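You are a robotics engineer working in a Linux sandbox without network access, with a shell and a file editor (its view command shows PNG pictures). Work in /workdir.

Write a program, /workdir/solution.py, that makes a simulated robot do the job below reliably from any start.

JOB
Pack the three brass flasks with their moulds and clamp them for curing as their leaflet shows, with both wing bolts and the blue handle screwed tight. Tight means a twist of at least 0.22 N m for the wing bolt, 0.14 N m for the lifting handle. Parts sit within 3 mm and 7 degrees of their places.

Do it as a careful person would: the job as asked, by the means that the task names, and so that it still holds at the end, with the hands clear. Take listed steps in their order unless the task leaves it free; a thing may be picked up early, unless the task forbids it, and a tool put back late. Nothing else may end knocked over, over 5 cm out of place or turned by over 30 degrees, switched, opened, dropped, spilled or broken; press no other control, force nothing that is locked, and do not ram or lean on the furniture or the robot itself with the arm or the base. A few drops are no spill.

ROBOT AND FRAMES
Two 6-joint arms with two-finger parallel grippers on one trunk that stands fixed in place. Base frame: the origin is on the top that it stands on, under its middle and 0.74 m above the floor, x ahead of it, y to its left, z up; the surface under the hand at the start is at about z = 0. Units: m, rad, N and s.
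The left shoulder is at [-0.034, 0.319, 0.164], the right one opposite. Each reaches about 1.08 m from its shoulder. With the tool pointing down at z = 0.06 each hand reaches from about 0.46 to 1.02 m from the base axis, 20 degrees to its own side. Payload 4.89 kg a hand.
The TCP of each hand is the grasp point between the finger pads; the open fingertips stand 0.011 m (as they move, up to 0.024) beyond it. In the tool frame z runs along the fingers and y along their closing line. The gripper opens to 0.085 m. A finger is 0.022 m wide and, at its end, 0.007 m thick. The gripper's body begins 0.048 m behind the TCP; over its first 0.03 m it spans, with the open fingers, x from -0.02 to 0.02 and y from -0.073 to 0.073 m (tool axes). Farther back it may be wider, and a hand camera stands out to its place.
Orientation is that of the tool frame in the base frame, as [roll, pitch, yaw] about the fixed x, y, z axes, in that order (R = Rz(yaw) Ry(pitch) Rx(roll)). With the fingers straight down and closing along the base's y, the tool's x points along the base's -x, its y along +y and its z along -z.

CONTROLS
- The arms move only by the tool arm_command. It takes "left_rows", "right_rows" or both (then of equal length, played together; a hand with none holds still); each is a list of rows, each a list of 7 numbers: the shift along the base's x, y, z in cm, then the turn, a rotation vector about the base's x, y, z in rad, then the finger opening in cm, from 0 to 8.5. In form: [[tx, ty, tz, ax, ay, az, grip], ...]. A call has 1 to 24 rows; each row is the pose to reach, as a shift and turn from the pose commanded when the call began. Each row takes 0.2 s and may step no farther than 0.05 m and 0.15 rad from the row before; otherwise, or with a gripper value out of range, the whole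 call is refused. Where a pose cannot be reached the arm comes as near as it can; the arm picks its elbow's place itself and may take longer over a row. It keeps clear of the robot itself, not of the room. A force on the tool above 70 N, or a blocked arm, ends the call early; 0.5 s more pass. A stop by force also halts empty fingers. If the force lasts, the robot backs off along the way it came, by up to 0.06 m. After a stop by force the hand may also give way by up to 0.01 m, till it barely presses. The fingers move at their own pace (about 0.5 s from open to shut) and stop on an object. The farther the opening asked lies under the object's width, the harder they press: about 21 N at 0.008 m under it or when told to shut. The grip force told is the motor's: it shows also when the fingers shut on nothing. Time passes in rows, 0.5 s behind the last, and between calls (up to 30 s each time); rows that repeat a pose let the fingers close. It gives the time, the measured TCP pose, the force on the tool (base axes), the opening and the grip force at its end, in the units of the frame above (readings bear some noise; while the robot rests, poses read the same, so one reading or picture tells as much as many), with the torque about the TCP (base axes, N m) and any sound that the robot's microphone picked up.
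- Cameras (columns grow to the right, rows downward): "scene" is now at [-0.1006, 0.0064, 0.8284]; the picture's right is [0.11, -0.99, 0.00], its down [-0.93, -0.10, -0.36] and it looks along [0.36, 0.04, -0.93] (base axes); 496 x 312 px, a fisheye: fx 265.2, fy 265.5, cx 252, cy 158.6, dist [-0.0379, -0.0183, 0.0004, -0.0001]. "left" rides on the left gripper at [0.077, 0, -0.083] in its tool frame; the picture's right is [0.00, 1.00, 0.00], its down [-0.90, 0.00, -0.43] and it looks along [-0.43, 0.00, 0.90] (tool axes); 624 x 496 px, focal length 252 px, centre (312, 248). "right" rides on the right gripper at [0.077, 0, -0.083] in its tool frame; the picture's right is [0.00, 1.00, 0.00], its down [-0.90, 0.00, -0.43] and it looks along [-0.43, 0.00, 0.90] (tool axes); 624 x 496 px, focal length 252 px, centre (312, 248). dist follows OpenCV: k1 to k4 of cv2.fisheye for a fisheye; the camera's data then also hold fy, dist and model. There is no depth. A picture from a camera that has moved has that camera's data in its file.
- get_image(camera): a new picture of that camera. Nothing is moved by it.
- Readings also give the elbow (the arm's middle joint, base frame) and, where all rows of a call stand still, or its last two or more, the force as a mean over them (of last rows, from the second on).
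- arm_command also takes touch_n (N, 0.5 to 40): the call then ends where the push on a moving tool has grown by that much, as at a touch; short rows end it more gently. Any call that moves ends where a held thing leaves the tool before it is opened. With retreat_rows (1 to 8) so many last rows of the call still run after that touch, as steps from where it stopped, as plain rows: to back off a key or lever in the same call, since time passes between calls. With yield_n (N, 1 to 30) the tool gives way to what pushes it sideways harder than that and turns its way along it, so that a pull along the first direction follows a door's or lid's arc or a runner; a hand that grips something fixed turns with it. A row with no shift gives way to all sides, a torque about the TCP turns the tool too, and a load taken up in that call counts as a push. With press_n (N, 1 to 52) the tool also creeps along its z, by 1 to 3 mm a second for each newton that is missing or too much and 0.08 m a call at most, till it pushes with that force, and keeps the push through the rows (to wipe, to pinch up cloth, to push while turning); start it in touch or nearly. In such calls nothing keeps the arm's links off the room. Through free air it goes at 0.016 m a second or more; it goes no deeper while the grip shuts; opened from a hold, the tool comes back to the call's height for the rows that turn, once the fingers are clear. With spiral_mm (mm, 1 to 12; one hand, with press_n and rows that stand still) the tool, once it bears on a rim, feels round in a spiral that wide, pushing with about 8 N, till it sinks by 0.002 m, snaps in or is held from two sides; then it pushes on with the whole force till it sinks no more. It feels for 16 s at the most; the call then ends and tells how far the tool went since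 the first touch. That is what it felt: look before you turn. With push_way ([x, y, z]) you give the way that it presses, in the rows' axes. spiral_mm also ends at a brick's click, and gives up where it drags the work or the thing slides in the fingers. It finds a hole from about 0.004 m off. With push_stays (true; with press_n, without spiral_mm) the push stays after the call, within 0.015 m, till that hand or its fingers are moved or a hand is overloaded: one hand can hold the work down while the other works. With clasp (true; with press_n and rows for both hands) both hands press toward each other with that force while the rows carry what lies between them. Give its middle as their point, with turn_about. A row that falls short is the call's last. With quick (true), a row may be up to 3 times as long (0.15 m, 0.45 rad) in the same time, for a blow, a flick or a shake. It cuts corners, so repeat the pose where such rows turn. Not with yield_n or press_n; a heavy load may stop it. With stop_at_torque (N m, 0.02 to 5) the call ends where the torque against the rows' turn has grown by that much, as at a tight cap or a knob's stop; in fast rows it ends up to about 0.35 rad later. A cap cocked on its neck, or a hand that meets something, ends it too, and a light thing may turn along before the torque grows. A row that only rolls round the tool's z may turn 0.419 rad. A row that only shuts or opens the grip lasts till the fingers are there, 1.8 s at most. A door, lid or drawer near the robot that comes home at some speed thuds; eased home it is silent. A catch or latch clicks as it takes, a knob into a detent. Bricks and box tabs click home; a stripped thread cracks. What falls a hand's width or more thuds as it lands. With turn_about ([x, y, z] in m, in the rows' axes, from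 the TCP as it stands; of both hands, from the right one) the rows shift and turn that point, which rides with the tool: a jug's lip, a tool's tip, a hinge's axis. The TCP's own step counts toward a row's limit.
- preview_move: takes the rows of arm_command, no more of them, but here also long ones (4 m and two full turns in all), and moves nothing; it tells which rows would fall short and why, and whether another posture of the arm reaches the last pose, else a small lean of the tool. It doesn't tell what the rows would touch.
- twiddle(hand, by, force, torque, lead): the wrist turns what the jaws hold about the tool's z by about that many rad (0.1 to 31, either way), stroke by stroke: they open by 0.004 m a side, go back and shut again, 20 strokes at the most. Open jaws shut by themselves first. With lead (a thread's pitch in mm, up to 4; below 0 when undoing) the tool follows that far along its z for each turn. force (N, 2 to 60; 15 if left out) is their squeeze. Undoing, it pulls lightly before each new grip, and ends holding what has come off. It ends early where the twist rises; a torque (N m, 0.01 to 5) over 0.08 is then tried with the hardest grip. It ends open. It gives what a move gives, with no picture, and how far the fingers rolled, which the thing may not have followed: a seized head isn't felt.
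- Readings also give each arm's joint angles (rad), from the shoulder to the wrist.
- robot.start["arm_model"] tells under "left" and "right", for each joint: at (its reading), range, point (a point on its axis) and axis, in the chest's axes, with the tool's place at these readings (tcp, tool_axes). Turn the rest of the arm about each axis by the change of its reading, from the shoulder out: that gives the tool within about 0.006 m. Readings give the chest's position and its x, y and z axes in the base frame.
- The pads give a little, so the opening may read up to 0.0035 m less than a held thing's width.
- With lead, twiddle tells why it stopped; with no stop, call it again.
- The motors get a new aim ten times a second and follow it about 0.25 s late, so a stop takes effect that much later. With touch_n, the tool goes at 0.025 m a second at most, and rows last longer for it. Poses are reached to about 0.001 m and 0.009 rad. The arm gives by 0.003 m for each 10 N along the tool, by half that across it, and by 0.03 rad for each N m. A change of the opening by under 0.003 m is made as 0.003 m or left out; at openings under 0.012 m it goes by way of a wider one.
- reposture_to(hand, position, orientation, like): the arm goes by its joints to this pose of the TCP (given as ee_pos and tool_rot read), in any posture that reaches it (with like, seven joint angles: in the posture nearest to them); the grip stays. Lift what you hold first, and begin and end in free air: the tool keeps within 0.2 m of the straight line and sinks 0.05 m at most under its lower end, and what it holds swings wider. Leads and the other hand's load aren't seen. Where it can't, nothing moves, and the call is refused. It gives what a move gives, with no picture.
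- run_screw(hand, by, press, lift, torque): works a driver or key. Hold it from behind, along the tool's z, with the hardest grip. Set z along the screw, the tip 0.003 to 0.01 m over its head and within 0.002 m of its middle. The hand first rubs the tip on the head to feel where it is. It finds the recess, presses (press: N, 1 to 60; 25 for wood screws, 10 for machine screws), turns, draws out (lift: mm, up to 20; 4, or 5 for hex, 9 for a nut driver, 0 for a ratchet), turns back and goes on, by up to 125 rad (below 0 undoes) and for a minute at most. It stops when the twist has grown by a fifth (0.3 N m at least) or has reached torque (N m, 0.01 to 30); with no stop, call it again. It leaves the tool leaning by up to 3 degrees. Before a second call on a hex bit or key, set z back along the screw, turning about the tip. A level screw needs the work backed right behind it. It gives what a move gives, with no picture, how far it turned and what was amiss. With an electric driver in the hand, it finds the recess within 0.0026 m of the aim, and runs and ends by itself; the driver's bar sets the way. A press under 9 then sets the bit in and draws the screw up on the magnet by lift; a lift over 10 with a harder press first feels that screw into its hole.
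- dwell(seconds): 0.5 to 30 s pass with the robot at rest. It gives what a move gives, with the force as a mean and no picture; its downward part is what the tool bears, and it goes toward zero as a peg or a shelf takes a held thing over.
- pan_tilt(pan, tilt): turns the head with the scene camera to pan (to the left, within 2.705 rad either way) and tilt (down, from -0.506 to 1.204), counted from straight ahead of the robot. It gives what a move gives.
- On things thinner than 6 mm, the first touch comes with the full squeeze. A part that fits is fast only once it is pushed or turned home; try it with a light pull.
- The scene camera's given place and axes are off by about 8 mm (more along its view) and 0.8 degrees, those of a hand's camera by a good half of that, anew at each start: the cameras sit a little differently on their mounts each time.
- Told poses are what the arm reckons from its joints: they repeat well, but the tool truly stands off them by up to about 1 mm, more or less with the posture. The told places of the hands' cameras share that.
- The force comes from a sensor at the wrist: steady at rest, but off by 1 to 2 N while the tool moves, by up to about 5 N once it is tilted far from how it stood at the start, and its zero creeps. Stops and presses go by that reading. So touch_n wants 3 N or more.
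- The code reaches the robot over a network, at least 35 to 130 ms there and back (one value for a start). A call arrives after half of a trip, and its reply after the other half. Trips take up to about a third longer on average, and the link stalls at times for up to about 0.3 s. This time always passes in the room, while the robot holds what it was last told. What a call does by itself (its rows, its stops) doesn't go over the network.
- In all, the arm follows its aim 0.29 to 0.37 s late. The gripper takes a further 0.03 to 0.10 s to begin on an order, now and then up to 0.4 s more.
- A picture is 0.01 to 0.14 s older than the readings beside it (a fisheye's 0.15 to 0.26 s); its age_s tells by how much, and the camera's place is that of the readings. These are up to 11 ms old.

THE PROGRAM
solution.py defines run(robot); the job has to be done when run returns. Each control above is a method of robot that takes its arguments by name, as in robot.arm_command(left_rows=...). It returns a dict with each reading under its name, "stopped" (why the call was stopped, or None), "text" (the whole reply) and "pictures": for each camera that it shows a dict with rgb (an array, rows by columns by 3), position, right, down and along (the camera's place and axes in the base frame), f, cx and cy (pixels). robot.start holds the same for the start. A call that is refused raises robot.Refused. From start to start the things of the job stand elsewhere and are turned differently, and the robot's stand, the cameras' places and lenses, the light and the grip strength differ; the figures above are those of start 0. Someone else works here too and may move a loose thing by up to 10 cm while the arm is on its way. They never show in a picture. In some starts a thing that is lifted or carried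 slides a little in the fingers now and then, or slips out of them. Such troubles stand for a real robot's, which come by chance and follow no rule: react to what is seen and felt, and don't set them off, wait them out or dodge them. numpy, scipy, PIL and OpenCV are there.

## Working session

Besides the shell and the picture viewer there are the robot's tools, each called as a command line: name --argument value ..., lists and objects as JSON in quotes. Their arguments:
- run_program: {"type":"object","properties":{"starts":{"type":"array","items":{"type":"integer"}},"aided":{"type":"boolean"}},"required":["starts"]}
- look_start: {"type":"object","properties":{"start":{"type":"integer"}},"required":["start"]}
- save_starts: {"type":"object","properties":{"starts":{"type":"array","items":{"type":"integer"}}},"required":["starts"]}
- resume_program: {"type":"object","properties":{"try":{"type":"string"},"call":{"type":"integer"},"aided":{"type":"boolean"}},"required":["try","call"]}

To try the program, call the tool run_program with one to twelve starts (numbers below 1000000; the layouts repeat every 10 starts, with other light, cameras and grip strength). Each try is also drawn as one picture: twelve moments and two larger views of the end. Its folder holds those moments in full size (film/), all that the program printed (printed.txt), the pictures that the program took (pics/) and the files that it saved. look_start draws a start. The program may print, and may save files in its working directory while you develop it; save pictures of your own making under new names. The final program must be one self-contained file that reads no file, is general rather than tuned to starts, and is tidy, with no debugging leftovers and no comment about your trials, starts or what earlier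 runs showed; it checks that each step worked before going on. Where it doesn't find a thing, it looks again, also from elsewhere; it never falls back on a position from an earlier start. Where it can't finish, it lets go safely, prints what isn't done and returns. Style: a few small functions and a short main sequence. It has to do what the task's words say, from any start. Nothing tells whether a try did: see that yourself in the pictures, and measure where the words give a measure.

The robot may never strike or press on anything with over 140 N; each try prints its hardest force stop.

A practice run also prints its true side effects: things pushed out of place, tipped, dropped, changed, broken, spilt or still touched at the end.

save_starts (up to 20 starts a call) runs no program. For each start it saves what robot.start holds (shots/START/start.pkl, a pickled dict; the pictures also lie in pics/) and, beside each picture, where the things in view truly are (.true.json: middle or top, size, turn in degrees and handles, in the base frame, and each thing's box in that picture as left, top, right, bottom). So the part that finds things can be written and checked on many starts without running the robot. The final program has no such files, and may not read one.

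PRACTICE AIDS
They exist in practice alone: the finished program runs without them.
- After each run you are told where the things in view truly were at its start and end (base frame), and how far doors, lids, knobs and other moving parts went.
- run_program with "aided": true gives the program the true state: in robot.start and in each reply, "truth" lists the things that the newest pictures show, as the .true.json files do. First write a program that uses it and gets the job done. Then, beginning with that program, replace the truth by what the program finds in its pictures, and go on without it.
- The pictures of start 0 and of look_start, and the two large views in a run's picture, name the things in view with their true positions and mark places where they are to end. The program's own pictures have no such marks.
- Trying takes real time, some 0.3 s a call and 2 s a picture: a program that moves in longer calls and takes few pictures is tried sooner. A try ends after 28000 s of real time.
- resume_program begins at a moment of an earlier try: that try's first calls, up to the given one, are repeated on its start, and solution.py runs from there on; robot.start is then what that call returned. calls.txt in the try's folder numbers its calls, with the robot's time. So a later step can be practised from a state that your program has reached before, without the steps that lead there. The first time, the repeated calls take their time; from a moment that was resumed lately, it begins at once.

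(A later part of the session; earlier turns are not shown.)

```bash
cd /workdir/dev; cat p4_motion.py p5_survey.py
```

```text
# ---------------------------------------------------------------- moving

WIDE, PLAY, SQUEEZE = 0.085, 0.009, 0.008
RISE, PITCH, GIVE = 0.055, 0.00125, 0.00033


def holding(load):
    """Spheres round the hand and its load."""
    return np.vstack([hand_spheres(load.kind.width), np.insert(load.points[::6], 3, 0.003, axis=1)])


class Arm:
    """An arm with its hand and camera. `aim` is the pose last commanded, `load` the thing held, in the tool frame."""

    def __init__(self, robot, side):
        self.robot, self.side, self.reading = robot, side, robot.start
        self.mount, self.bias, self.out_of_reach = np.zeros(7), np.zeros(3), []
        self.aim, self.opening, self.gripping, self.pushing = self.pose, WIDE, None, 0
        self.load = self.source = None

    def read(self, name):
        return np.array(self.reading[f"{self.side}_{name}"])

    @property
    def pose(self):
        pose = shift(*self.read("ee_pos") + self.bias + self.mount[6] * UP)
        pose[:3, :3] = Rotation.from_euler("xyz", self.read("tool_rot")).as_matrix()
        return pose

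    @property
    def joints(self):
        return np.delete(self.read("joint angles"), 2)

    @property
    def hand(self):
        return holding(self.load) if self.load else hand_spheres(self.gripping.width if self.gripping else self.opening)

    def send(self, steps, **options):
        opening = self.gripping.width - SQUEEZE if self.gripping else self.opening
        rows = [[*(step * [100, 100, 100, 1, 1, 1]).tolist(), 100 * opening] for step in steps]
        self.reading = self.robot.arm_command(**{f"{self.side}_rows": rows}, **options)
        if self.gripping and abs(self.read("grip_width") - self.gripping.width) > 0.003:
            self.aim, self.load = self.pose, None
            raise Failed(f"the {self.gripping.name} is not between the fingers")
        return self.reading["stopped"]

    def play(self, steps, **stop):
        """Plays six-vectors counted from the aim, and tells whether the stop asked for ended them."""
        way, stopped = steps[-1], self.send(steps, **stop)
        goal = self.aim = moved(self.aim, way)
        if stopped and way.any():
            self.aim = moved(goal, way * (offset(goal, self.pose) @ way) / (way @ way))
        miss = offset(self.aim, self.pose) * [1, 1, not self.pushing, 1, 1, 1]
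        if norm(miss[:3]) > 0.005 or norm(miss[3:]) > 0.05 or stopped and not stop:
            self.aim = self.pose
            self.out_of_reach.append(goal)
            raise Failed(stopped or f"the {self.side} arm fell short")
        self.aim = moved(self.aim, 0.2 * miss)
        return bool(stopped)

    def close(self, kind):
        self.gripping = kind
        self.play([np.zeros(6)])

    def open(self):
        self.gripping = self.load = None
        self.play([np.zeros(6)])
        self.push(0)

    def push(self, newtons):
        """Bears down on what is gripped, by commanding the hand as far below its aim as the arm gives under that force."""
        more, self.pushing = newtons - self.pushing, newtons
        if more:
            self.send([np.array([0, 0, -GIVE * more, 0, 0, 0])])

    def feel_for_hole(self):
        self.send([np.zeros(6)] * 2, press_n=6, spiral_mm=4, push_way=[0, 0, -1])
        self.aim = self.pose

    def follow(self, poses):
        for first in range(0, len(poses), 24):
            self.play([offset(self.aim, pose) for pose in poses[first:first + 24]])

    def line(self, pose, **stop):
        way = offset(self.aim, pose)
        count = int(max(norm(way[:3]) / 0.04, norm(way[3:]) / 0.13)) + 1
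        return self.play([way * (k + 1) / count for k in range(count)], **stop)

    def roll(self, angle, rise=0.0):
        """Turns clockwise about the vertical."""
        way = np.array([0, 0, rise, 0, 0, -angle])
        self.play([way * share for share in np.linspace(0, 1, int(abs(angle) / 0.41) + 2)[1:]])

    def sweep(self, start, end):
        """Moves along a straight line in joint space."""
        ends = np.linspace(start, end, 25)
        steps = np.array([offset(*pair) for pair in itertools.pairwise(forward(self.side, q)[0] for q in ends)])
        count = int(24 * max(norm(steps[:, :3], axis=1).max() / 0.04, norm(steps[:, 3:], axis=1).max() / 0.125)) + 1
        self.follow([forward(self.side, q)[0] for q in [*np.linspace(start, end, count + 1)[1:], end]])

    def look(self):
        """A new view. The camera's place is told more truly than the tool's, so it corrects the latter."""
        picture = self.robot.get_image(camera=self.side)["pictures"][self.side]
        view = View(picture, self.mount, float(self.read("grip_width")))
        self.bias += (view.tool - self.pose)[:3, 3]
        return view


# ---------------------------------------------------------------- keeping clear

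READY = np.array([0.0, 0.0, 0.5, 0.5, np.pi / 2, 0.0])
REST = {"left": READY, "right": np.array([1.2, 0.0, 0.4, 0.4, np.pi / 2, 1.2])}
MAST = np.vstack([beads((0, 0, 0, 52), (0, 0, 60, 52), 3), beads((55, 0, 105, 32), (-60, 0, 105, 40), 5),
                  beads((15, 0, 120, 38), (-240, 0, 730, 38), 18), beads((-100, 0, 840, 85), (-200, 0, 840, 85), 2)])
PEDESTAL = beads((60, -420, 0, 96), (60, -420, 170, 86), 5)
# The controller keeps the fingers' knuckles well away from the foot of either arm.
KNUCKLES, FEET = beads((0, -54, -45, 15), (0, 54, -45, 15), 2), beads((60, -420, 25, 114), (60, 420, 25, 114), 2)
LEVERS = np.array([0.8, 0.8, 0.6, 0.35, 0.3, 0.1])


def ridge(frame, profile, left=-2000, right=2000):
    """A solid with a profile of (x, z) in mm, drawn out along the frame's y."""
    return planes_of(prism(np.array(profile, float), left, right, axes=(0, 2, 1))) @ inv(frame)


def floor(height):
    return ridge(shift(z=height), [(-2000, 0), (2000, 0), (2000, -500), (-2000, -500)])


class Bench:
    """The things on the table, those of them that are packed, and the solids of the room."""

    def __init__(self, robot):
        self.left, self.right = self.arms = [Arm(robot, side) for side in ("left", "right")]
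        self.things, self.packed, self.expected = [], [], None
        self.strokes, self.torques = collections.Counter(), collections.Counter()
        self.room = [floor(0.06), ridge(np.eye(4), [(300, 0), (900, 0), (900, 200), (300, 200)])]

    def other(self, arm):
        return self.right if arm is self.left else self.left

    def without(self, thing):
        bench = copy.copy(self)
        bench.things = [other for other in self.things if other is not thing]
        return bench

    def gap(self, points):
        """How far some points keep from all things, seen from above."""
        return cdist(points[::3, :2], np.vstack([thing.points[::3, :2] for thing in self.things])).min()

    def loose(self, kind):
        return [thing for thing in self.things if thing.kind is kind and thing not in self.packed]


class Space:
    """All that one arm has to keep clear of, with the other arm where it is or at the given joints."""

    def __init__(self, bench, arm, other_joints=None, extra=()):
        other = bench.other(arm)
        tool, links = forward(other.side, other.joints if other_joints is None else other_joints)
        self.side, self.out_of_reach, self.pedestal = arm.side, arm.out_of_reach, carried(MIRROR[arm.side], PEDESTAL)
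        self.spheres = np.vstack([MAST, carried(MIRROR[other.side], PEDESTAL), grown(links, 0.015),
                                  grown(carried(tool, other.hand), 0.008)])
        self.solids = np.vstack([[*bench.room, *extra], *(thing.solids for thing in bench.things)])

    def pinch(self, joints, hand, margin=0.0):
        """By how much the arm lacks ample room, in mm; infinite where it comes too close to something."""
        if joints is None:
            return np.inf
        tool, links = forward(self.side, joints)
        hand = carried(tool, hand)
        own = np.vstack([hand, links])
        heights = np.maximum(self.solids[..., :3] @ own[:, :3].T + self.solids[..., 3:], 0)
        gaps = np.minimum(np.hypot(heights[:, :20].max(1), heights[:, 20:].max(1)).min(0), apart(own, self.spheres))
        gaps[:len(hand)] = np.minimum(gaps[:len(hand)], apart(hand, np.vstack([self.pedestal, grown(links[:20], 0.022)])))
        gaps, radii = np.r_[gaps, apart(carried(tool, KNUCKLES), FEET)] - margin, np.r_[own[:, 3], KNUCKLES[:, 3]]
        return np.inf if (gaps < 1.1 * radii).any() else max((1.7 * radii - gaps).max(), 0) / MM

    def pinch_at(self, poses, hand):
        """The worst pinch over tool poses that follow each other without the wrist having to unwind."""
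        joints = [inverse(self.side, pose) for pose in poses]
        if any(q is None for q in joints) or np.abs(np.diff(joints, axis=0)).max(initial=0) > 1.5:
            return np.inf
        if any((np.abs(pose - bad) < [0.15, 0.15, 0.15, 0.025]).all() for bad in self.out_of_reach for pose in poses):
            return np.inf
        worst = 0.0
        for q in joints:
            worst = max(worst, self.pinch(q, hand)) if worst < np.inf else worst
        return worst

    def is_free(self, start, end, hand, margin=0.0):
        count = int(span(start, end) / 0.02) + 2
        return all(self.pinch(q, hand, margin) < np.inf for q in np.linspace(start, end, count)[1:])

    def has_exit(self, pose, hand):
        joints = inverse(self.side, pose)
        return any(self.pinch(q, hand, 0.014) < np.inf for q in exits(self, joints, hand))


def apart(spheres, others):
    """How far the middle of each sphere lies from the nearest of the others."""
    return (cdist(spheres[:, :3], others[:, :3]) - others[:, 3]).min(1)


def span(*joints):
    return (np.abs(np.diff(joints, axis=0)) @ LEVERS).sum()


def exits(space, joints, hand, margin=0.0):
    """The joints themselves and those that can be reached from them by rising or drawing back."""
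    tool, upright = forward(space.side, joints)[0], np.r_[joints[0], READY[1:5], joints[5]]
    ways = [inverse(space.side, shift(z=height) @ tool) for height in (0.04, 0.08, 0.13, 0.2)]
    ways += [inverse(space.side, shift(z=0.035) @ tool @ shift(y=aside)) for aside in (-0.035, 0.035)]
    ways += [joints + share * (upright - joints) for share in (0.15, 0.3, 0.6, 1.0)]
    return (tuple(q) for q in [joints, *ways] if q is not None and (q is joints or space.is_free(joints, q, hand, margin)))


def route(bench, arm, goal):
    """The shortest of some ways over the things to the goal's joints, with a wide margin if there is one."""
    start, hand = arm.joints, arm.hand
    near, far = Space(bench, arm), Space(bench, arm, extra=[floor(0.028)])
    if near.pinch(goal, hand, -0.002) < np.inf:
        ends = [list(exits(near, joints, hand, -0.003)) for joints in (start, goal)]
        for margin in (0.014, 0.004):
            is_free = functools.cache(lambda a, b: far.is_free(np.array(a), np.array(b), hand, margin))
            firsts, lasts = ([q for q in end if is_free(q, q)] for end in ends)
            ways = [(a, *hub, b) for a in firsts for b in lasts for hub in ([], [tuple(READY)])]
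            for way in sorted(ways, key=lambda way: span(start, *way, goal)):
                if all(is_free(*leg) for leg in itertools.pairwise(way)):
                    return [start, *way, goal]
    raise NoWay(f"the {arm.side} arm finds no free way")


def swing(bench, arm, goal):
    for leg in itertools.pairwise(route(bench, arm, goal)):
        if span(*leg):
            arm.sweep(*leg)


def travel(bench, arm, pose):
    swing(bench, arm, inverse(arm.side, pose))


def rest(bench, arm):
    if span(arm.joints, REST[arm.side]) > 0.03 and not arm.load:
        swing(bench, arm, REST[arm.side])


# ---------------------------------------------------------------- surveying

KIT = [BASE, PLATE, HANDLE, *MOULDS, *FLASK * 3, SPRING, SPRING]
OVERVIEW = [shift(0.3, y, z) @ pointing_down(yaw * DEG, tilt * DEG) for y, z, yaw, tilt in (
    (0.12, 0.3, 90, 0), (-0.08, 0.3, 90, 0), (-0.27, 0.3, 90, 0), (-0.41, 0.28, 90, 20), (-0.26, 0.28, 170, 0), (0, 0.28, 180, 0))]
ANGLES = [(180, 0), (180, 25), (90, 25), (90, -20), (20, 15), (270, 20), (270, -20), (135, 0), (225, 0)]
ASLANT = [(180, 20), (120, 25), (60, 20), (240, 20), (0, 10), (180, 0), (90, 0), (270, 0)]


def vantages(place, distance=0.25, angles=ANGLES):
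    """Tool poses from which the camera sees a place from many sides."""
    sight = apply(CAMERA, np.array([0, -0.14, 1]) * distance)
    return [shift(*place) @ pointing_down(yaw * DEG, tilt * DEG) @ shift(*-sight) for yaw, tilt in angles]


def views_from(bench, arm, poses, count=6):
    """Views from the first of the poses that the arm can get to."""
    rest(bench, bench.other(arm))
    views = []
    for pose in poses:
        with contextlib.suppress(NoWay):
            if len(views) < count:
                travel(bench, arm, pose)
                views.append(arm.look())
    if not views:
        raise NoWay(f"the {arm.side} camera cannot be brought to look")
    return views


def views_of_stack(bench, count):
    """Views of the stack from aslant."""
    middle = np.r_[bench.packed[0].place[:2], max(part.place[2] for part in bench.packed) * 0.7]
    return views_from(bench, bench.left, vantages(middle, 0.28, ASLANT), count)


def room_round(views, base, parts):
    """The table, the wall on the right, the leaflet's board ahead, and the unknown things left of the parts."""
    brightness = mosaic(views, 0.0)[0][..., 0].copy()
    x, y = np.vstack([part.points for part in parts])[:, :2].T - base.place[:2, None]
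    wall = boundary(brightness, base.place[:2] + [0.09, 0], [-np.pi / 2], -y.min())
    board = boundary(brightness, base.place[:2] + [0, 0.08], np.arange(-6, 6.1, 0.75) * DEG, x.max() - 0.015)
    others = shift(y=base.place[1] + y.max() + 0.012) @ turn("z", np.pi / 2)
    return [floor(0.0), ridge(wall, [(0, 0), (500, 0), (500, 2000), (0, 2000)]),
            ridge(board, [(0, 0), (500, 0), (500, 270), (143, 270)]),
            ridge(others, [(0, 0), (900, 0), (900, 140), (40, 140)], right=-200)]


def calibrate(bench, arm, views=()):
    """Finds how the camera sits on the hand, from views of the flat parts from several sides."""
    views = [*views, *views_from(bench, arm, vantages(bench.packed[0].place), 5)]
    flat = [thing for thing in bench.things if thing.kind in (BASE, PLATE, *FLASK)]
    fit(views, flat, UPRIGHT * 0.001, bench.things, (12, 9, 7, 6, 5, 4), arm.mount)
    fit(views, flat, UPRIGHT, bench.things, (7, 6, 5, 4, 3, 2, 2, 2), arm.mount)
    if np.median([support(views, thing, bench.things) for thing in flat]) < 0.45:
        raise Failed(f"the {arm.side} camera could not be calibrated")


def missing(things):
    wanted = [*KIT, BOLT, BOLT]
    for thing in things:
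            wanted.remove(thing.kind)
    return wanted


def find_stack(bench, views):
    """Finds the base with all that is packed on it, where it stood or elsewhere."""
    moves = [base.pose @ inv(bench.packed[0].pose) for base, _ in proposals(views, BASE, np.eye(4), 3)]
    stack, _ = best_fit(views, as_one(bench.packed), [np.eye(4), *moves], UPRIGHT, [])
    for part in bench.packed:
        part.pose = stack.pose @ part.pose


def recognise(bench, views):
    """Replaces the loose things by those that the views show, on the table, in the rack or on the stack."""
    racks = bench.loose(RACK)
    bench.things = list(bench.packed)
    bench.things += identify(views, [kind for kind in missing(bench.things) if kind is not BOLT], bench.packed)
    for handle in bench.loose(HANDLE):
        racks = [rack_round(views, handle)[0]]
    bench.things += racks
    for rack, x in itertools.product(racks, RACK_HOLES):
        bolt, score = best_fit(views, BOLT, [rack.pose @ shift(x * MM) @ IN_RACK[BOLT]], LEANING, bench.things)
        if score > 0.35 and BOLT in missing(bench.things):
            bench.things.append(bolt)
    if bench.expected and bench.expected.kind in missing(bench.things):
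        poses = [shift(z=z) @ bench.expected.pose for z in (0, 0.004, 0.008, 0.012)]
        thing, score = best_fit(views, bench.expected.kind, poses, LOOSE, bench.things)
        bench.things += [thing] * int(score > 0.5)


def search(bench, views):
    """Finds the loose things anew; while some are missing, it looks from further places."""
    recognise(bench, views)
    for arm, y in ((bench.left, -0.25), (bench.left, 0.05), (bench.right, -0.4), (bench.left, -0.1)):
        if missing(bench.things):
            with contextlib.suppress(NoWay):
                views = views + views_from(bench, arm, vantages([0.3, y, 0], 0.36), 4)
            recognise(bench, views)
    if missing(bench.things):
        raise Failed(f"the {missing(bench.things)[0].name} is not to be found")


def survey(bench):
    """Finds the kit and the room round it, and calibrates both hand cameras."""
    arm = bench.left
    travel(bench, arm, OVERVIEW[0])
    bench.right.sweep(bench.right.joints, READY)
    views = views_from(bench, arm, OVERVIEW)
    anchors = [thing for kind in (BASE, PLATE, UPPER, *MOULDS[1:])
               for thing, _ in proposals(views, kind, np.eye(4), KIT.count(kind))]
    fit(views, anchors, UPRIGHT, anchors, (9, 9, 7, 6, 5, 4, 3, 3), arm.mount)
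    search(bench, views)
    bench.packed = bench.loose(BASE)
    bench.room = room_round(views, bench.packed[0], [thing for thing in bench.things if thing.kind in KIT])
    calibrate(bench, arm, views)
    calibrate(bench, bench.right)
```

```bash
cd /workdir/dev; cat p6_job.py
```

```text
# ---------------------------------------------------------------- choosing a grip

SPINS = [turn("z", k * 30 * DEG) for k in range(12)]
Plan = collections.namedtuple("Plan", "cost arm grip opening aside spin end_spin")


def grip_on(kind, tilt=0.0):
    """The tool's pose in a part's frame, with the fingers' lowest corner at its `tip` and, if tilted, near its middle."""
    reach, half = fingertip(kind.width), 0.011
    tips = shift(-np.clip(2.5 * half * np.sin(tilt), -0.0075, 0.0075), 0, kind.tip + half * abs(np.sin(tilt)))
    return tips @ pointing_down(0, tilt) @ shift(z=-reach)


@functools.cache
def grips(kind):
    """Ways to take a part, plainest first: cost, the tool's pose in the part's frame, opening, sideways approach."""
    shifts = [(x, z) for x in ((0, 12, -12) if kind in (*FLASK, PLATE) else [0])
              for z in ((0, 6) if kind in (LOWER, UPPER) else [0])]
    asides = [0] if kind in IN_RACK else (0, 35, -35)
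    tilts = range(0 if kind is BOLT else -48, 49, 8)
    ways = [(abs(tilt) / 12 + abs(x) / 4 + z / 2 + (9 - play) / 1.5 + abs(aside) / 10,
             shift(x * MM, 0, z * MM) @ grip_on(kind, tilt * DEG), kind.width + play * MM, aside * MM)
            for tilt, (x, z), play, aside in itertools.product(tilts, shifts, (9, 5), asides)]
    return sorted(ways, key=lambda way: way[0])


def approach(pose, aside=0.0, height=RISE):
    """The tool's poses on its way up from a grip: straight at first, then also along the fingers' closing line."""
    return [pose] + [shift(z=0.02 + share * (height - 0.02)) @ pose @ shift(y=share * aside) for share in (0, 0.3, 0.6, 1)]


def headroom(bench, goal):
    """How far over its goal a part is carried: clear of the stack, on which only the screws may stand higher."""
    top = max(part.points[:, 2].max() for part in bench.packed if part.kind not in IN_RACK)
    return max(RISE, top + 0.022 - goal[2, 3]) if norm((goal[:3, 3] - bench.packed[0].place)[:2]) < 0.07 else RISE


def best_plan(bench, thing, goal, extra=()):
    """The way to take a thing to its goal that leaves the most room, with turns of their frames; or None."""
    kind, lift, height, best, least = thing.kind, headroom(bench, thing.pose), headroom(bench, goal), None, np.inf
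    for arm, handicap in ((bench.left, 0.0), (bench.right, 12.0)):
        space, after = (Space(scene, arm, REST[bench.other(arm).side], extra) for scene in (bench, bench.without(thing)))
        for (cost, grip, opening, aside), spin in itertools.product(grips(kind), SPINS[::1 if kind.is_round else 6]):
            if cost + handicap >= least:
                break
            path, hand = approach(thing.pose @ spin @ grip, aside, lift), hand_spheres(opening)
            cost += handicap + 0.3 * norm(offset(arm.aim, path[0])[3:]) + space.pinch_at(path, hand)
            if cost >= least or not (space.has_exit(path[-1], hand) and after.has_exit(path[-1], holding(Thing(kind, inv(grip))))):
                continue
            same_way = SPINS[0 if (thing.pose @ spin)[:3, 0] @ goal[:3, 0] > 0 else 6]
            for end_spin in SPINS if kind.is_round else SPINS[::6] if kind is BOLT else [same_way]:
                end = approach(goal @ end_spin @ grip, height=height)
                total = cost + 0.3 * norm(offset(path[0], end[0])[3:])
                if total < least and (total := total + space.pinch_at(end, hand_spheres(kind.width + PLAY))) < least:
                    best, least = Plan(total, arm, grip, opening, aside, spin, end_spin), total
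    return best


def hardship(bench, thing):
    """The cost of taking a thing once the flasks stand at their full height."""
    base = bench.packed[0]
    plan = best_plan(bench, thing, base.pose @ shift(z=0.15), [planes_of(prism(OCTAGON, 0, 143)) @ inv(base.pose)])
    return plan.cost if plan else np.inf


def free_spots(bench, kind, near):
    """Poses on the table, nearest first, with room for a part and for the fingers."""
    base = bench.packed[0]
    spots = [shift(*base.place[:2] + [x, y]) @ turn("z", heading(base.pose))
             for x in np.arange(-0.16, 0.17, 0.02) for y in np.arange(-0.24, 0.21, 0.02)]
    return sorted((spot for spot in spots if bench.gap(apply(spot, kind.points)) > 0.028),
                  key=lambda spot: norm(spot[:2, 3] - near[:2]))


def best_slide(bench, thing, goal):
    """An arm and a path that slide a part, with the shut fingers in its hollow, to where it can be gripped; or None."""
    clear, costs = bench.without(thing), {}
    for length, (x, y) in itertools.product((0.04, 0.06, 0.08), circle(1, count=12)):
        way = np.array([x, y, 0]) * length
        if min(clear.gap(thing.points + share * way) for share in (0.3, 0.6, 1, 1.2)) > 0.008:
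            if plan := best_plan(clear, Thing(thing.kind, shift(*way) @ thing.pose), goal):
                costs[tuple(way + 0.012 * unit(way))] = plan.cost + 100 * length
    spaces = {arm: Space(clear, arm, REST[bench.other(arm).side]) for arm in bench.arms}
    for way, arm, tilt, spin in itertools.product(sorted(costs, key=costs.get), spaces, (0, 15, -15, 30, -30), SPINS):
        start = shift(z=0.005) @ thing.pose @ spin @ grip_on(thing.kind, tilt * DEG)
        path = [*approach(start)[::-1], *approach(shift(*way) @ start)]
        if spaces[arm].pinch_at(path, hand_spheres(0)) < 5 and spaces[arm].has_exit(path[0], hand_spheres(0)):
            return arm, path


# ---------------------------------------------------------------- taking and placing

def refit(views, parts, scene, least):
    """Corrects the poses of parts that move as one from near views, which have to bear them out."""
    whole, others = Thing(as_one(parts), np.eye(4)), [thing for thing in scene if thing not in parts]
    fit(views, [whole], LEANING if parts[0].kind is BOLT else UPRIGHT, others)
    if support(views, whole, others) < (0.75 if whole.kind.is_coil else least):
        raise Failed(f"the {whole.kind.name} is not where it should be")
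    for part in parts:
        part.pose = whole.pose @ part.pose


def topping(bench):
    """The plate and what lies on it; till that is packed, all that is packed."""
    first = max(k for k, part in enumerate(bench.packed) if part.kind in (BASE, PLATE))
    return [part for part in bench.packed[first:] if part.kind is not BOLT]


def refit_stack(views, bench, *covers):
    refit(views, topping(bench), [*bench.packed, *covers], 0.3)


def straddle(arm, kind, pose):
    """Comes down to a pose with the open fingers on both sides of a part."""
    for stage in (shift(z=0.02) @ pose, pose):
        if arm.line(stage, touch_n=8) and arm.pose[2, 3] - pose[2, 3] > 0.002:
            raise Failed(f"the fingers met something beside the {kind.name}")


def ungrasp(arm, aside=0.0):
    arm.open()
    arm.follow(approach(arm.aim, aside)[1:])


def take(bench, thing, plan):
    """Looks at a thing from just above, grips it and lifts it."""
    arm, thing.pose = plan.arm, thing.pose @ plan.spin
    rest(bench, bench.other(arm))
    arm.opening = plan.opening
    travel(bench, arm, approach(thing.pose @ plan.grip, plan.aside)[-1])
    refit([arm.look()], [thing], bench.things, 0.5)
    straddle(arm, thing.kind, thing.pose @ plan.grip)
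    arm.close(thing.kind)
    bench.things.remove(thing)
    arm.load, arm.source = Thing(thing.kind, inv(plan.grip)), (thing.pose, plan.aside)
    arm.follow(approach(arm.aim, plan.aside, headroom(bench, thing.pose)))


def draw_out(bench, arm, path):
    """Sets the shut fingers into a part, as deep as they go, and slides it along."""
    rest(bench, bench.other(arm))
    arm.opening = 0.0
    travel(bench, arm, path[0])
    arm.line(path[4], touch_n=5)
    arm.line(shift(*(path[5] - path[4])[:3, 3]) @ arm.aim, touch_n=15)
    arm.follow(approach(arm.aim))
    arm.opening = WIDE


def take_one(bench, kind, goal):
    """Lifts a part of a kind, first one that lies on the stack or that the stack would hem in; gives the plan."""
    things = bench.loose(kind)
    if len(things) > 1 and kind in FLASK:
        things.sort(key=lambda thing: -hardship(bench, thing))
    for thing in sorted(things, key=lambda thing: norm((thing.place - goal[:3, 3])[:2]) > 0.03):
        if plan := best_plan(bench, thing, goal):
            take(bench, thing, plan)
            return plan
    for thing in things:
        if kind in FLASK and (slide := best_slide(bench, thing, goal)):
            draw_out(bench, *slide)
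            raise Failed(f"the {kind.name} had to be slid out of a cramped place")
    raise NoWay(f"there is no room to take the {kind.name}")


def slipped(tool, load, shifts, drops, swings):
    """Poses that a load may have got into by sliding along the pads (mm), down them (mm) and swinging (degrees)."""
    pinch = tool @ shift(z=fingertip(load.kind.width) - 0.008)
    return [shift(z=-z * MM) @ pinch @ shift(x * MM) @ turn("y", swing * DEG) @ inv(pinch) @ tool @ load.pose
            for x, z, swing in itertools.product(shifts, drops, swings)]


def sight_load(view, load):
    """Measures how a load lies in the fingers: as it was gripped, unless it has clearly slipped."""
    gripped, is_coil = view.tool @ load.pose, load.kind.is_coil
    held, score = best_fit([view], load.kind, [gripped], AS_GRIPPED, [])
    ways = ([0], (0, 4, 9), [0]) if is_coil else ((-5, 0, 5), (0, 4, 9), (-16, -8, -3, 0, 3, 8, 16))
    slid, better = best_fit([view], load.kind, slipped(view.tool, load, *ways), SLID if is_coil else SLIPPED, [])
    change = offset(gripped, slid.pose)
    has_slipped = (abs(change[2]) > 0.0025 or norm(change[3:]) > 2 * DEG) and (is_coil or better > score + 0.1)
    if (better - 0.12 if has_slipped and not is_coil else max(score, better)) < (0.3 if is_coil else 0.45):
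        raise Failed(f"the {load.kind.name} has shifted in the fingers")
    load.pose = inv(view.tool) @ (slid if has_slipped else held).pose


def collar_near(bench, place):
    """Where the plate's collar nearest to a place is, seen from above."""
    collars = apply(topping(bench)[0].pose, np.outer(POSTS, [MM, 0, 0]))[:, :2]
    return collars[norm(collars - place[:2], axis=1).argmin()]


def sight_bolt(bench, arm, own):
    """Measures how a bolt hangs over its collar; each of two cameras tells that across its line of sight."""
    bolt = arm.aim @ arm.load.pose
    angles = [(heading(arm.aim) / DEG + way * yaw, tilt) for yaw in (90, 120, 60, 140, 40) for way in (1, -1) for tilt in (40, 25)]
    (aside,) = views_from(bench, bench.other(arm), vantages(bolt[:3, 3], 0.3, angles), 1)
    rest(bench, bench.other(arm))
    shaft, score = best_fit([aside], SHAFT, slipped(own.tool, arm.load, [0], [0], range(-21, 22, 3)), LEANING, [])
    if score < 0.45:
        raise Failed("the wing bolt has shifted in the fingers")
    sides, readings, height = [], [], shaft.place[2]
    for view in (aside, own):
        sides.append(unit(np.cross(UP, shaft.place - view.pose[:3, 3]))[:2])
        poses = [shift(*sides[-1] * step * MM) @ shaft.pose for step in (-8, -4, 0, 4, 8)]
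        shaft, _ = best_fit([view], SHAFT, poses, LEANING, [])
        refit_stack([view], bench, Thing(BOLT, shaft.pose))
        readings.append(sides[-1] @ np.c_[shaft.place[:2] - collar_near(bench, shaft.place), shaft.pose[:2, 2]])
    foot, lean = np.linalg.solve(sides, readings).T
    arm.load.pose = inv(own.tool) @ twist([*collar_near(bench, shaft.place) + foot, height, -lean[1], lean[0], 0]) \
        @ turn("z", heading(bolt))


def hover(bench, arm, goal):
    """Brings the load over its goal and gives a view. The plate would hide the stack, so it is held to one side."""
    over, asides = shift(z=headroom(bench, goal)) @ goal, (0.05, -0.05) if arm.load.kind is PLATE else (0,)
    return views_from(bench, arm, [over @ shift(y=aside) @ inv(arm.load.pose) for aside in asides], 1)[0]


def set_down(bench, arm, goal):
    """Lowers the load to its goal, and tells whether it bears there. A bolt draws the plate into line on its way."""
    kind, pose = arm.load.kind, goal @ inv(arm.load.pose)
    entry = shift(*collar_near(bench, goal[:3, 3]) - goal[:2, 3]) @ pose if kind is BOLT else pose
    arm.line(shift(z=headroom(bench, goal) - 0.008) @ entry)
    if kind is BOLT:
        if arm.line(shift(z=0.014) @ entry, touch_n=6):
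            return False
        arm.line(shift(z=0.01) @ pose)
    bears = arm.line(shift(z=-0.006) @ pose, touch_n=8)
    if arm.pose[2, 3] - pose[2, 3] > {HANDLE: 0.001, SPRING: 0.003}.get(kind, np.inf):
        arm.feel_for_hole()
    return bears and arm.pose[2, 3] - pose[2, 3] < {SPRING: 0.003, BOLT: 0.003}.get(kind, 0.0018)


def release(bench, arm, goal):
    """Lets go of the load at its goal; gives the thing."""
    bench.things.append(Thing(arm.load.kind, goal))
    ungrasp(arm)
    return bench.things[-1]


def drift(pose, base):
    """The shift and turn that would bring a pose squarely over the base's."""
    return np.r_[(base - pose)[:2, 3], 0, 0, 0, (heading(base) - heading(pose) + np.pi / 2) % np.pi - np.pi / 2]


def seat_for(carrier, z, x, base):
    """A part's pose on its carrier; flask parts use the play between them to keep the stack over the base."""
    pose = carrier.pose @ shift(x * MM, 0, z * MM)
    play = np.array([0.7 * MM] * 3 + [1.0 * DEG] * 3) * (carrier.kind not in (BASE, PLATE))
    return moved(pose, np.clip(0.6 * drift(pose, base.pose), -play, play))


def sits(thing, seat):
    miss = norm(thing.points.mean(0) - Thing(thing.kind, seat).points.mean(0))
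    skew = 0.0 if thing.kind.is_round or thing.kind is BOLT else np.sin(heading(thing.pose) - heading(seat))
    return miss < (0.006 if thing.kind is BOLT else 0.003) and max(norm(thing.pose[:2, 2]), abs(skew)) < np.sin(4 * DEG)


def insert(bench, kind, seat):
    """Takes a part and lowers it into its seat, a little aside if it catches; gives it as it is seen to lie."""
    plan = take_one(bench, kind, seat())
    arm, spin = plan.arm, plan.end_spin
    for aside in [(0, 0), (0, 0), *circle(0.0012, count=4)]:
        view = hover(bench, arm, seat() @ spin)
        if kind is BOLT:
            sight_bolt(bench, arm, view)
        else:
            sight_load(view, arm.load)
        refit_stack([view], bench, Thing(kind, view.tool @ arm.load.pose))
        above = arm.aim
        if set_down(bench, arm, seat() @ spin @ shift(*aside)):
            thing, views = release(bench, arm, seat() @ spin), [arm.look()]
            refit_stack(views, bench, thing)
            refit(views, [thing], bench.things, 0.4)
            return thing
        arm.line(shift(z=above[2, 3] - arm.aim[2, 3]) @ arm.aim)
    raise Failed(f"the {kind.name} does not go into its place")


def install(bench, kind, carrier, z, x=0):
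    """Sees to it that a part of a kind sits on its carrier, z mm up and x mm along."""
    seat = functools.partial(seat_for, carrier, z, x, bench.packed[0])
    for part in bench.packed:
        if part.kind is kind and norm(part.place - seat()[:3, 3]) < 0.02:
            return part
    bench.expected = Thing(kind, seat())
    thing = next((thing for thing in bench.loose(kind) if sits(thing, seat())), None) or insert(bench, kind, seat)
    if not sits(thing, seat()):
        raise Failed(f"the {kind.name} lies askew")
    bench.packed.append(thing)
    return thing


def make_room(bench, plate):
    """Moves the plate away in good time if the stack would come to stand in the way of taking it."""
    if plate.place[2] < 0.005 and hardship(bench, plate) > 5:
        for spot in free_spots(bench, PLATE, plate.place):
            if hardship(bench, Thing(PLATE, spot)) < 4 and (plan := best_plan(bench, plate, spot)):
                arm, spot = plan.arm, spot @ plan.end_spin
                take(bench, plate, plan)
                sight_load(hover(bench, arm, spot), arm.load)
                set_down(bench, arm, spot)
                plate = release(bench, arm, spot)
                return refit([arm.look()], [plate], bench.things, 0.5)


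# ---------------------------------------------------------------- screwing

# The half turns that a screw runs freely, and how fast the twist may rise after them (N m a rad).
FREE_RUN, STIFFNESS = {HANDLE: 7, BOLT: 10}, 0.58
# The push (N) on the handle that keeps the loose stack from turning along, in the free run and after it.
LIGHT_PUSH, FIRM_PUSH = 10, 28
# The torques aimed at (N m): what is asked for, the thread's friction and a margin.
SNUG, TIGHT = 0.14, {HANDLE: 0.22, BOLT: 0.32}
# How far the hand follows the sideways drag of a screw that it turns off centre (m a N).
CENTRING = 0.00012


def half_turn_start(space, thing):
    """The tool's first pose of the half turn over a screw that has the most room; or None."""
    options, hand = [(np.inf, None)], hand_spheres(thing.kind.width + PLAY)
    for spin in SPINS:
        start = shift(*thing.place) @ spin @ grip_on(thing.kind)
        poses = [start @ turn("z", angle) for angle in np.linspace(-0.2, np.pi + 0.2, 9)]
        pinch = space.pinch_at([shift(z=RISE) @ start, *poses], hand)
        if pinch < np.inf:
            options.append((pinch + abs(inverse(space.side, start)[5] + np.pi / 2), start))
    return min(options, key=lambda option: option[0])[1]


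def find_screw(view, thing):
    """Corrects a screw's pose, however it is turned, from a view from just above."""
    poses = [thing.pose @ turn("z", yaw) for yaw in np.arange(0, np.pi, 15 * DEG)]
    seen, score = best_fit([view], thing.kind, poses, LEANING if thing.kind is BOLT else UPRIGHT, [])
    if score < 0.5:
        raise Failed(f"the {thing.kind.name} is not where it should be")
    thing.pose = shift(*seen.points.mean(0)[:2], thing.place[2]) @ turn("z", heading(seen.pose))


def reach_screw(bench, thing):
    """Straddles a screw with the arm that has room to turn it; gives the arm and the turn that is left."""
    for arm in bench.arms:
        start = half_turn_start(Space(bench, arm, REST[bench.other(arm).side]), thing)
        if start is not None:
            rest(bench, bench.other(arm))
            arm.opening = thing.kind.width + PLAY
            travel(bench, arm, shift(z=RISE) @ start)
            find_screw(arm.look(), thing)
            lead = 0.0 if thing.kind.is_round else (heading(start) - heading(thing.pose)) % np.pi
            arm.roll(lead)
            straddle(arm, thing.kind, shift(*thing.place[:2] - start[:2, 3]) @ start @ turn("z", lead))
            return arm, np.pi - lead
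    raise NoWay(f"there is no room to turn the {thing.kind.name}")


def stroke(arm, kind, angle, torque, runs_free):
    """Grips, turns in portions too small to overdo the torque, and lets go; tells whether the torque was reached."""
    idle, lack = arm.read("ft_torque")[2], 0.0
    arm.close(kind)
    if kind is HANDLE:
        arm.push(LIGHT_PUSH if runs_free else FIRM_PUSH)
    while angle > 0 and lack >= 0:
        portion = angle if runs_free else min(angle, (lack + 0.03) / STIFFNESS)
        arm.roll(portion, -PITCH * portion / (2 * np.pi))
        angle, lack = angle - portion, torque + idle - arm.read("ft_torque")[2]
    drag = arm.read("force")
    arm.open()
    arm.line(shift(*CENTRING * (drag - arm.read("force"))[:2]) @ arm.aim)
    return lack < 0 and not runs_free


def tighten(bench, thing, torque):
    """Screws a thing down by half turns till it takes the torque."""
    if bench.torques[thing] >= torque:
        return
    arm, angle = reach_screw(bench, thing)
    for _ in range(18):
        bench.strokes[thing] += 1
        tight = stroke(arm, thing.kind, angle, torque, bench.strokes[thing] <= FREE_RUN[thing.kind])
        thing.pose = arm.aim @ inv(grip_on(thing.kind))
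        if tight:
            bench.torques[thing] = torque
            return ungrasp(arm)
        arm.roll(-np.pi)
        angle = np.pi
    raise Failed(f"the {thing.kind.name} does not come tight")


def square_up(bench, plate, handle):
    """Screwing the handle in twists the plate; this brings it back over the base, by the handle."""
    base = bench.packed[0]
    for _ in range(4):
        views = views_of_stack(bench, 3)
        refit(views, [base], bench.things, 0.3)
        refit_stack(views, bench)
        way = drift(plate.pose, base.pose)
        if norm(way[:3]) < 0.0015 and abs(way[5]) < 1.2 * DEG:
            return
        arm, _ = reach_screw(bench, handle)
        arm.close(HANDLE)
        arm.play([way / 2, way])
        ungrasp(arm)
        move = moved(plate.pose, way) @ inv(plate.pose)
        for part in topping(bench):
            part.pose = move @ part.pose


# ---------------------------------------------------------------- the job

def put_back(bench, arm):
    """Returns the load to where it was taken from, or else to the nearest free spot."""
    space, load = Space(bench, arm), arm.load
    spots = [(spot @ spin, 0.0) for spot in free_spots(bench, load.kind, arm.source[0][:3, 3]) for spin in SPINS[::3]]
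    for pose, aside in [arm.source, *spots]:
        path = approach(pose @ inv(load.pose), aside)
        if space.pinch_at(path, hand_spheres(arm.opening)) < np.inf and space.has_exit(path[-1], arm.hand):
            travel(bench, arm, path[-1])
            arm.follow(path[:0:-1])
            if arm.line(shift(z=-0.005) @ path[0], touch_n=8) and load.kind in IN_RACK:
                arm.feel_for_hole()
            bench.things.append(Thing(load.kind, pose))
            return ungrasp(arm, aside)
    raise NoWay(f"there is no room to put the {load.kind.name} down")


def rise_clear(bench, arm):
    """Rises straight up till the hand, with its load, has a way on."""
    for _ in range(6):
        if not Space(bench, arm).has_exit(arm.aim, arm.hand):
            arm.line(shift(z=0.025) @ arm.aim)


def let_go(bench):
    """Puts back what is held, opens the fingers and frees the hands."""
    for arm in bench.arms:
        if arm.load:
            rise_clear(bench, arm)
            put_back(bench, arm)
        arm.open()
        rise_clear(bench, arm)


def recover(bench):
    """Lets go and finds the things anew."""
    let_go(bench)
    views = views_from(bench, bench.left, OVERVIEW)
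    find_stack(bench, views)
    views += views_of_stack(bench, 3)
    refit_stack(views[-3:], bench)
    bench.packed = [part for part in bench.packed if not part.kind.is_coil or support(views, part, bench.packed) > 0.4]
    search(bench, views)


def pack_and_clamp(bench):
    """The leaflet's steps, passing over those that are done; heights are in mm over the part below."""
    for plate in bench.loose(PLATE):
        make_room(bench, plate)
    top = base = bench.packed[0]
    for mould in MOULDS:
        lower = install(bench, LOWER, top, 11 if top is base else 9.05)
        install(bench, mould, lower, 7)
        upper = install(bench, UPPER, lower, 19)
        top = install(bench, LID, upper, 15)
    plate = install(bench, PLATE, top, 9.05)
    for x in POSTS:
        install(bench, SPRING, plate, 15, x)
    handle = install(bench, HANDLE, plate, 11.8)
    tighten(bench, handle, TIGHT[HANDLE])
    if missing(bench.packed).count(BOLT) == 2:
        square_up(bench, plate, handle)
    first, second = [install(bench, BOLT, base, 58, x) for x in POSTS]
    for bolt, torque in ((first, SNUG), (second, TIGHT[BOLT]), (first, TIGHT[BOLT])):
        tighten(bench, bolt, torque)
    for arm in bench.arms:
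        rest(bench, arm)


def persist(bench):
    """Does the job; after a mishap it looks round and takes it up again, as long as it gets on."""
    mishaps = collections.Counter()
    while max(mishaps.values(), default=0) < 8:
        try:
            if mishaps:
                recover(bench)
            return pack_and_clamp(bench)
        except Failed as mishap:
            print(f"Looking again: {mishap}.")
            mishaps[len(bench.packed)] += 1
    raise Failed("too many mishaps in one step")


def undone(bench):
    """What is still to be done, in words."""
    to_place = [kind.name for kind in missing(bench.packed) if kind is not BASE]
    to_tighten = [part.kind.name for part in bench.packed if bench.torques[part] < TIGHT.get(part.kind, 0)]
    return f"Not in place: {', '.join(to_place) or 'nothing'}. In place but not tight: {', '.join(to_tighten) or 'nothing'}."


def run(robot):
    bench = Bench(robot)
    try:
        survey(bench)
        persist(bench)
        print("Done.")
    except (Failed, robot.Refused) as reason:
        with contextlib.suppress(Failed, robot.Refused):
            let_go(bench)
        print(f"Stopped: {reason}. {undone(bench)}")
```

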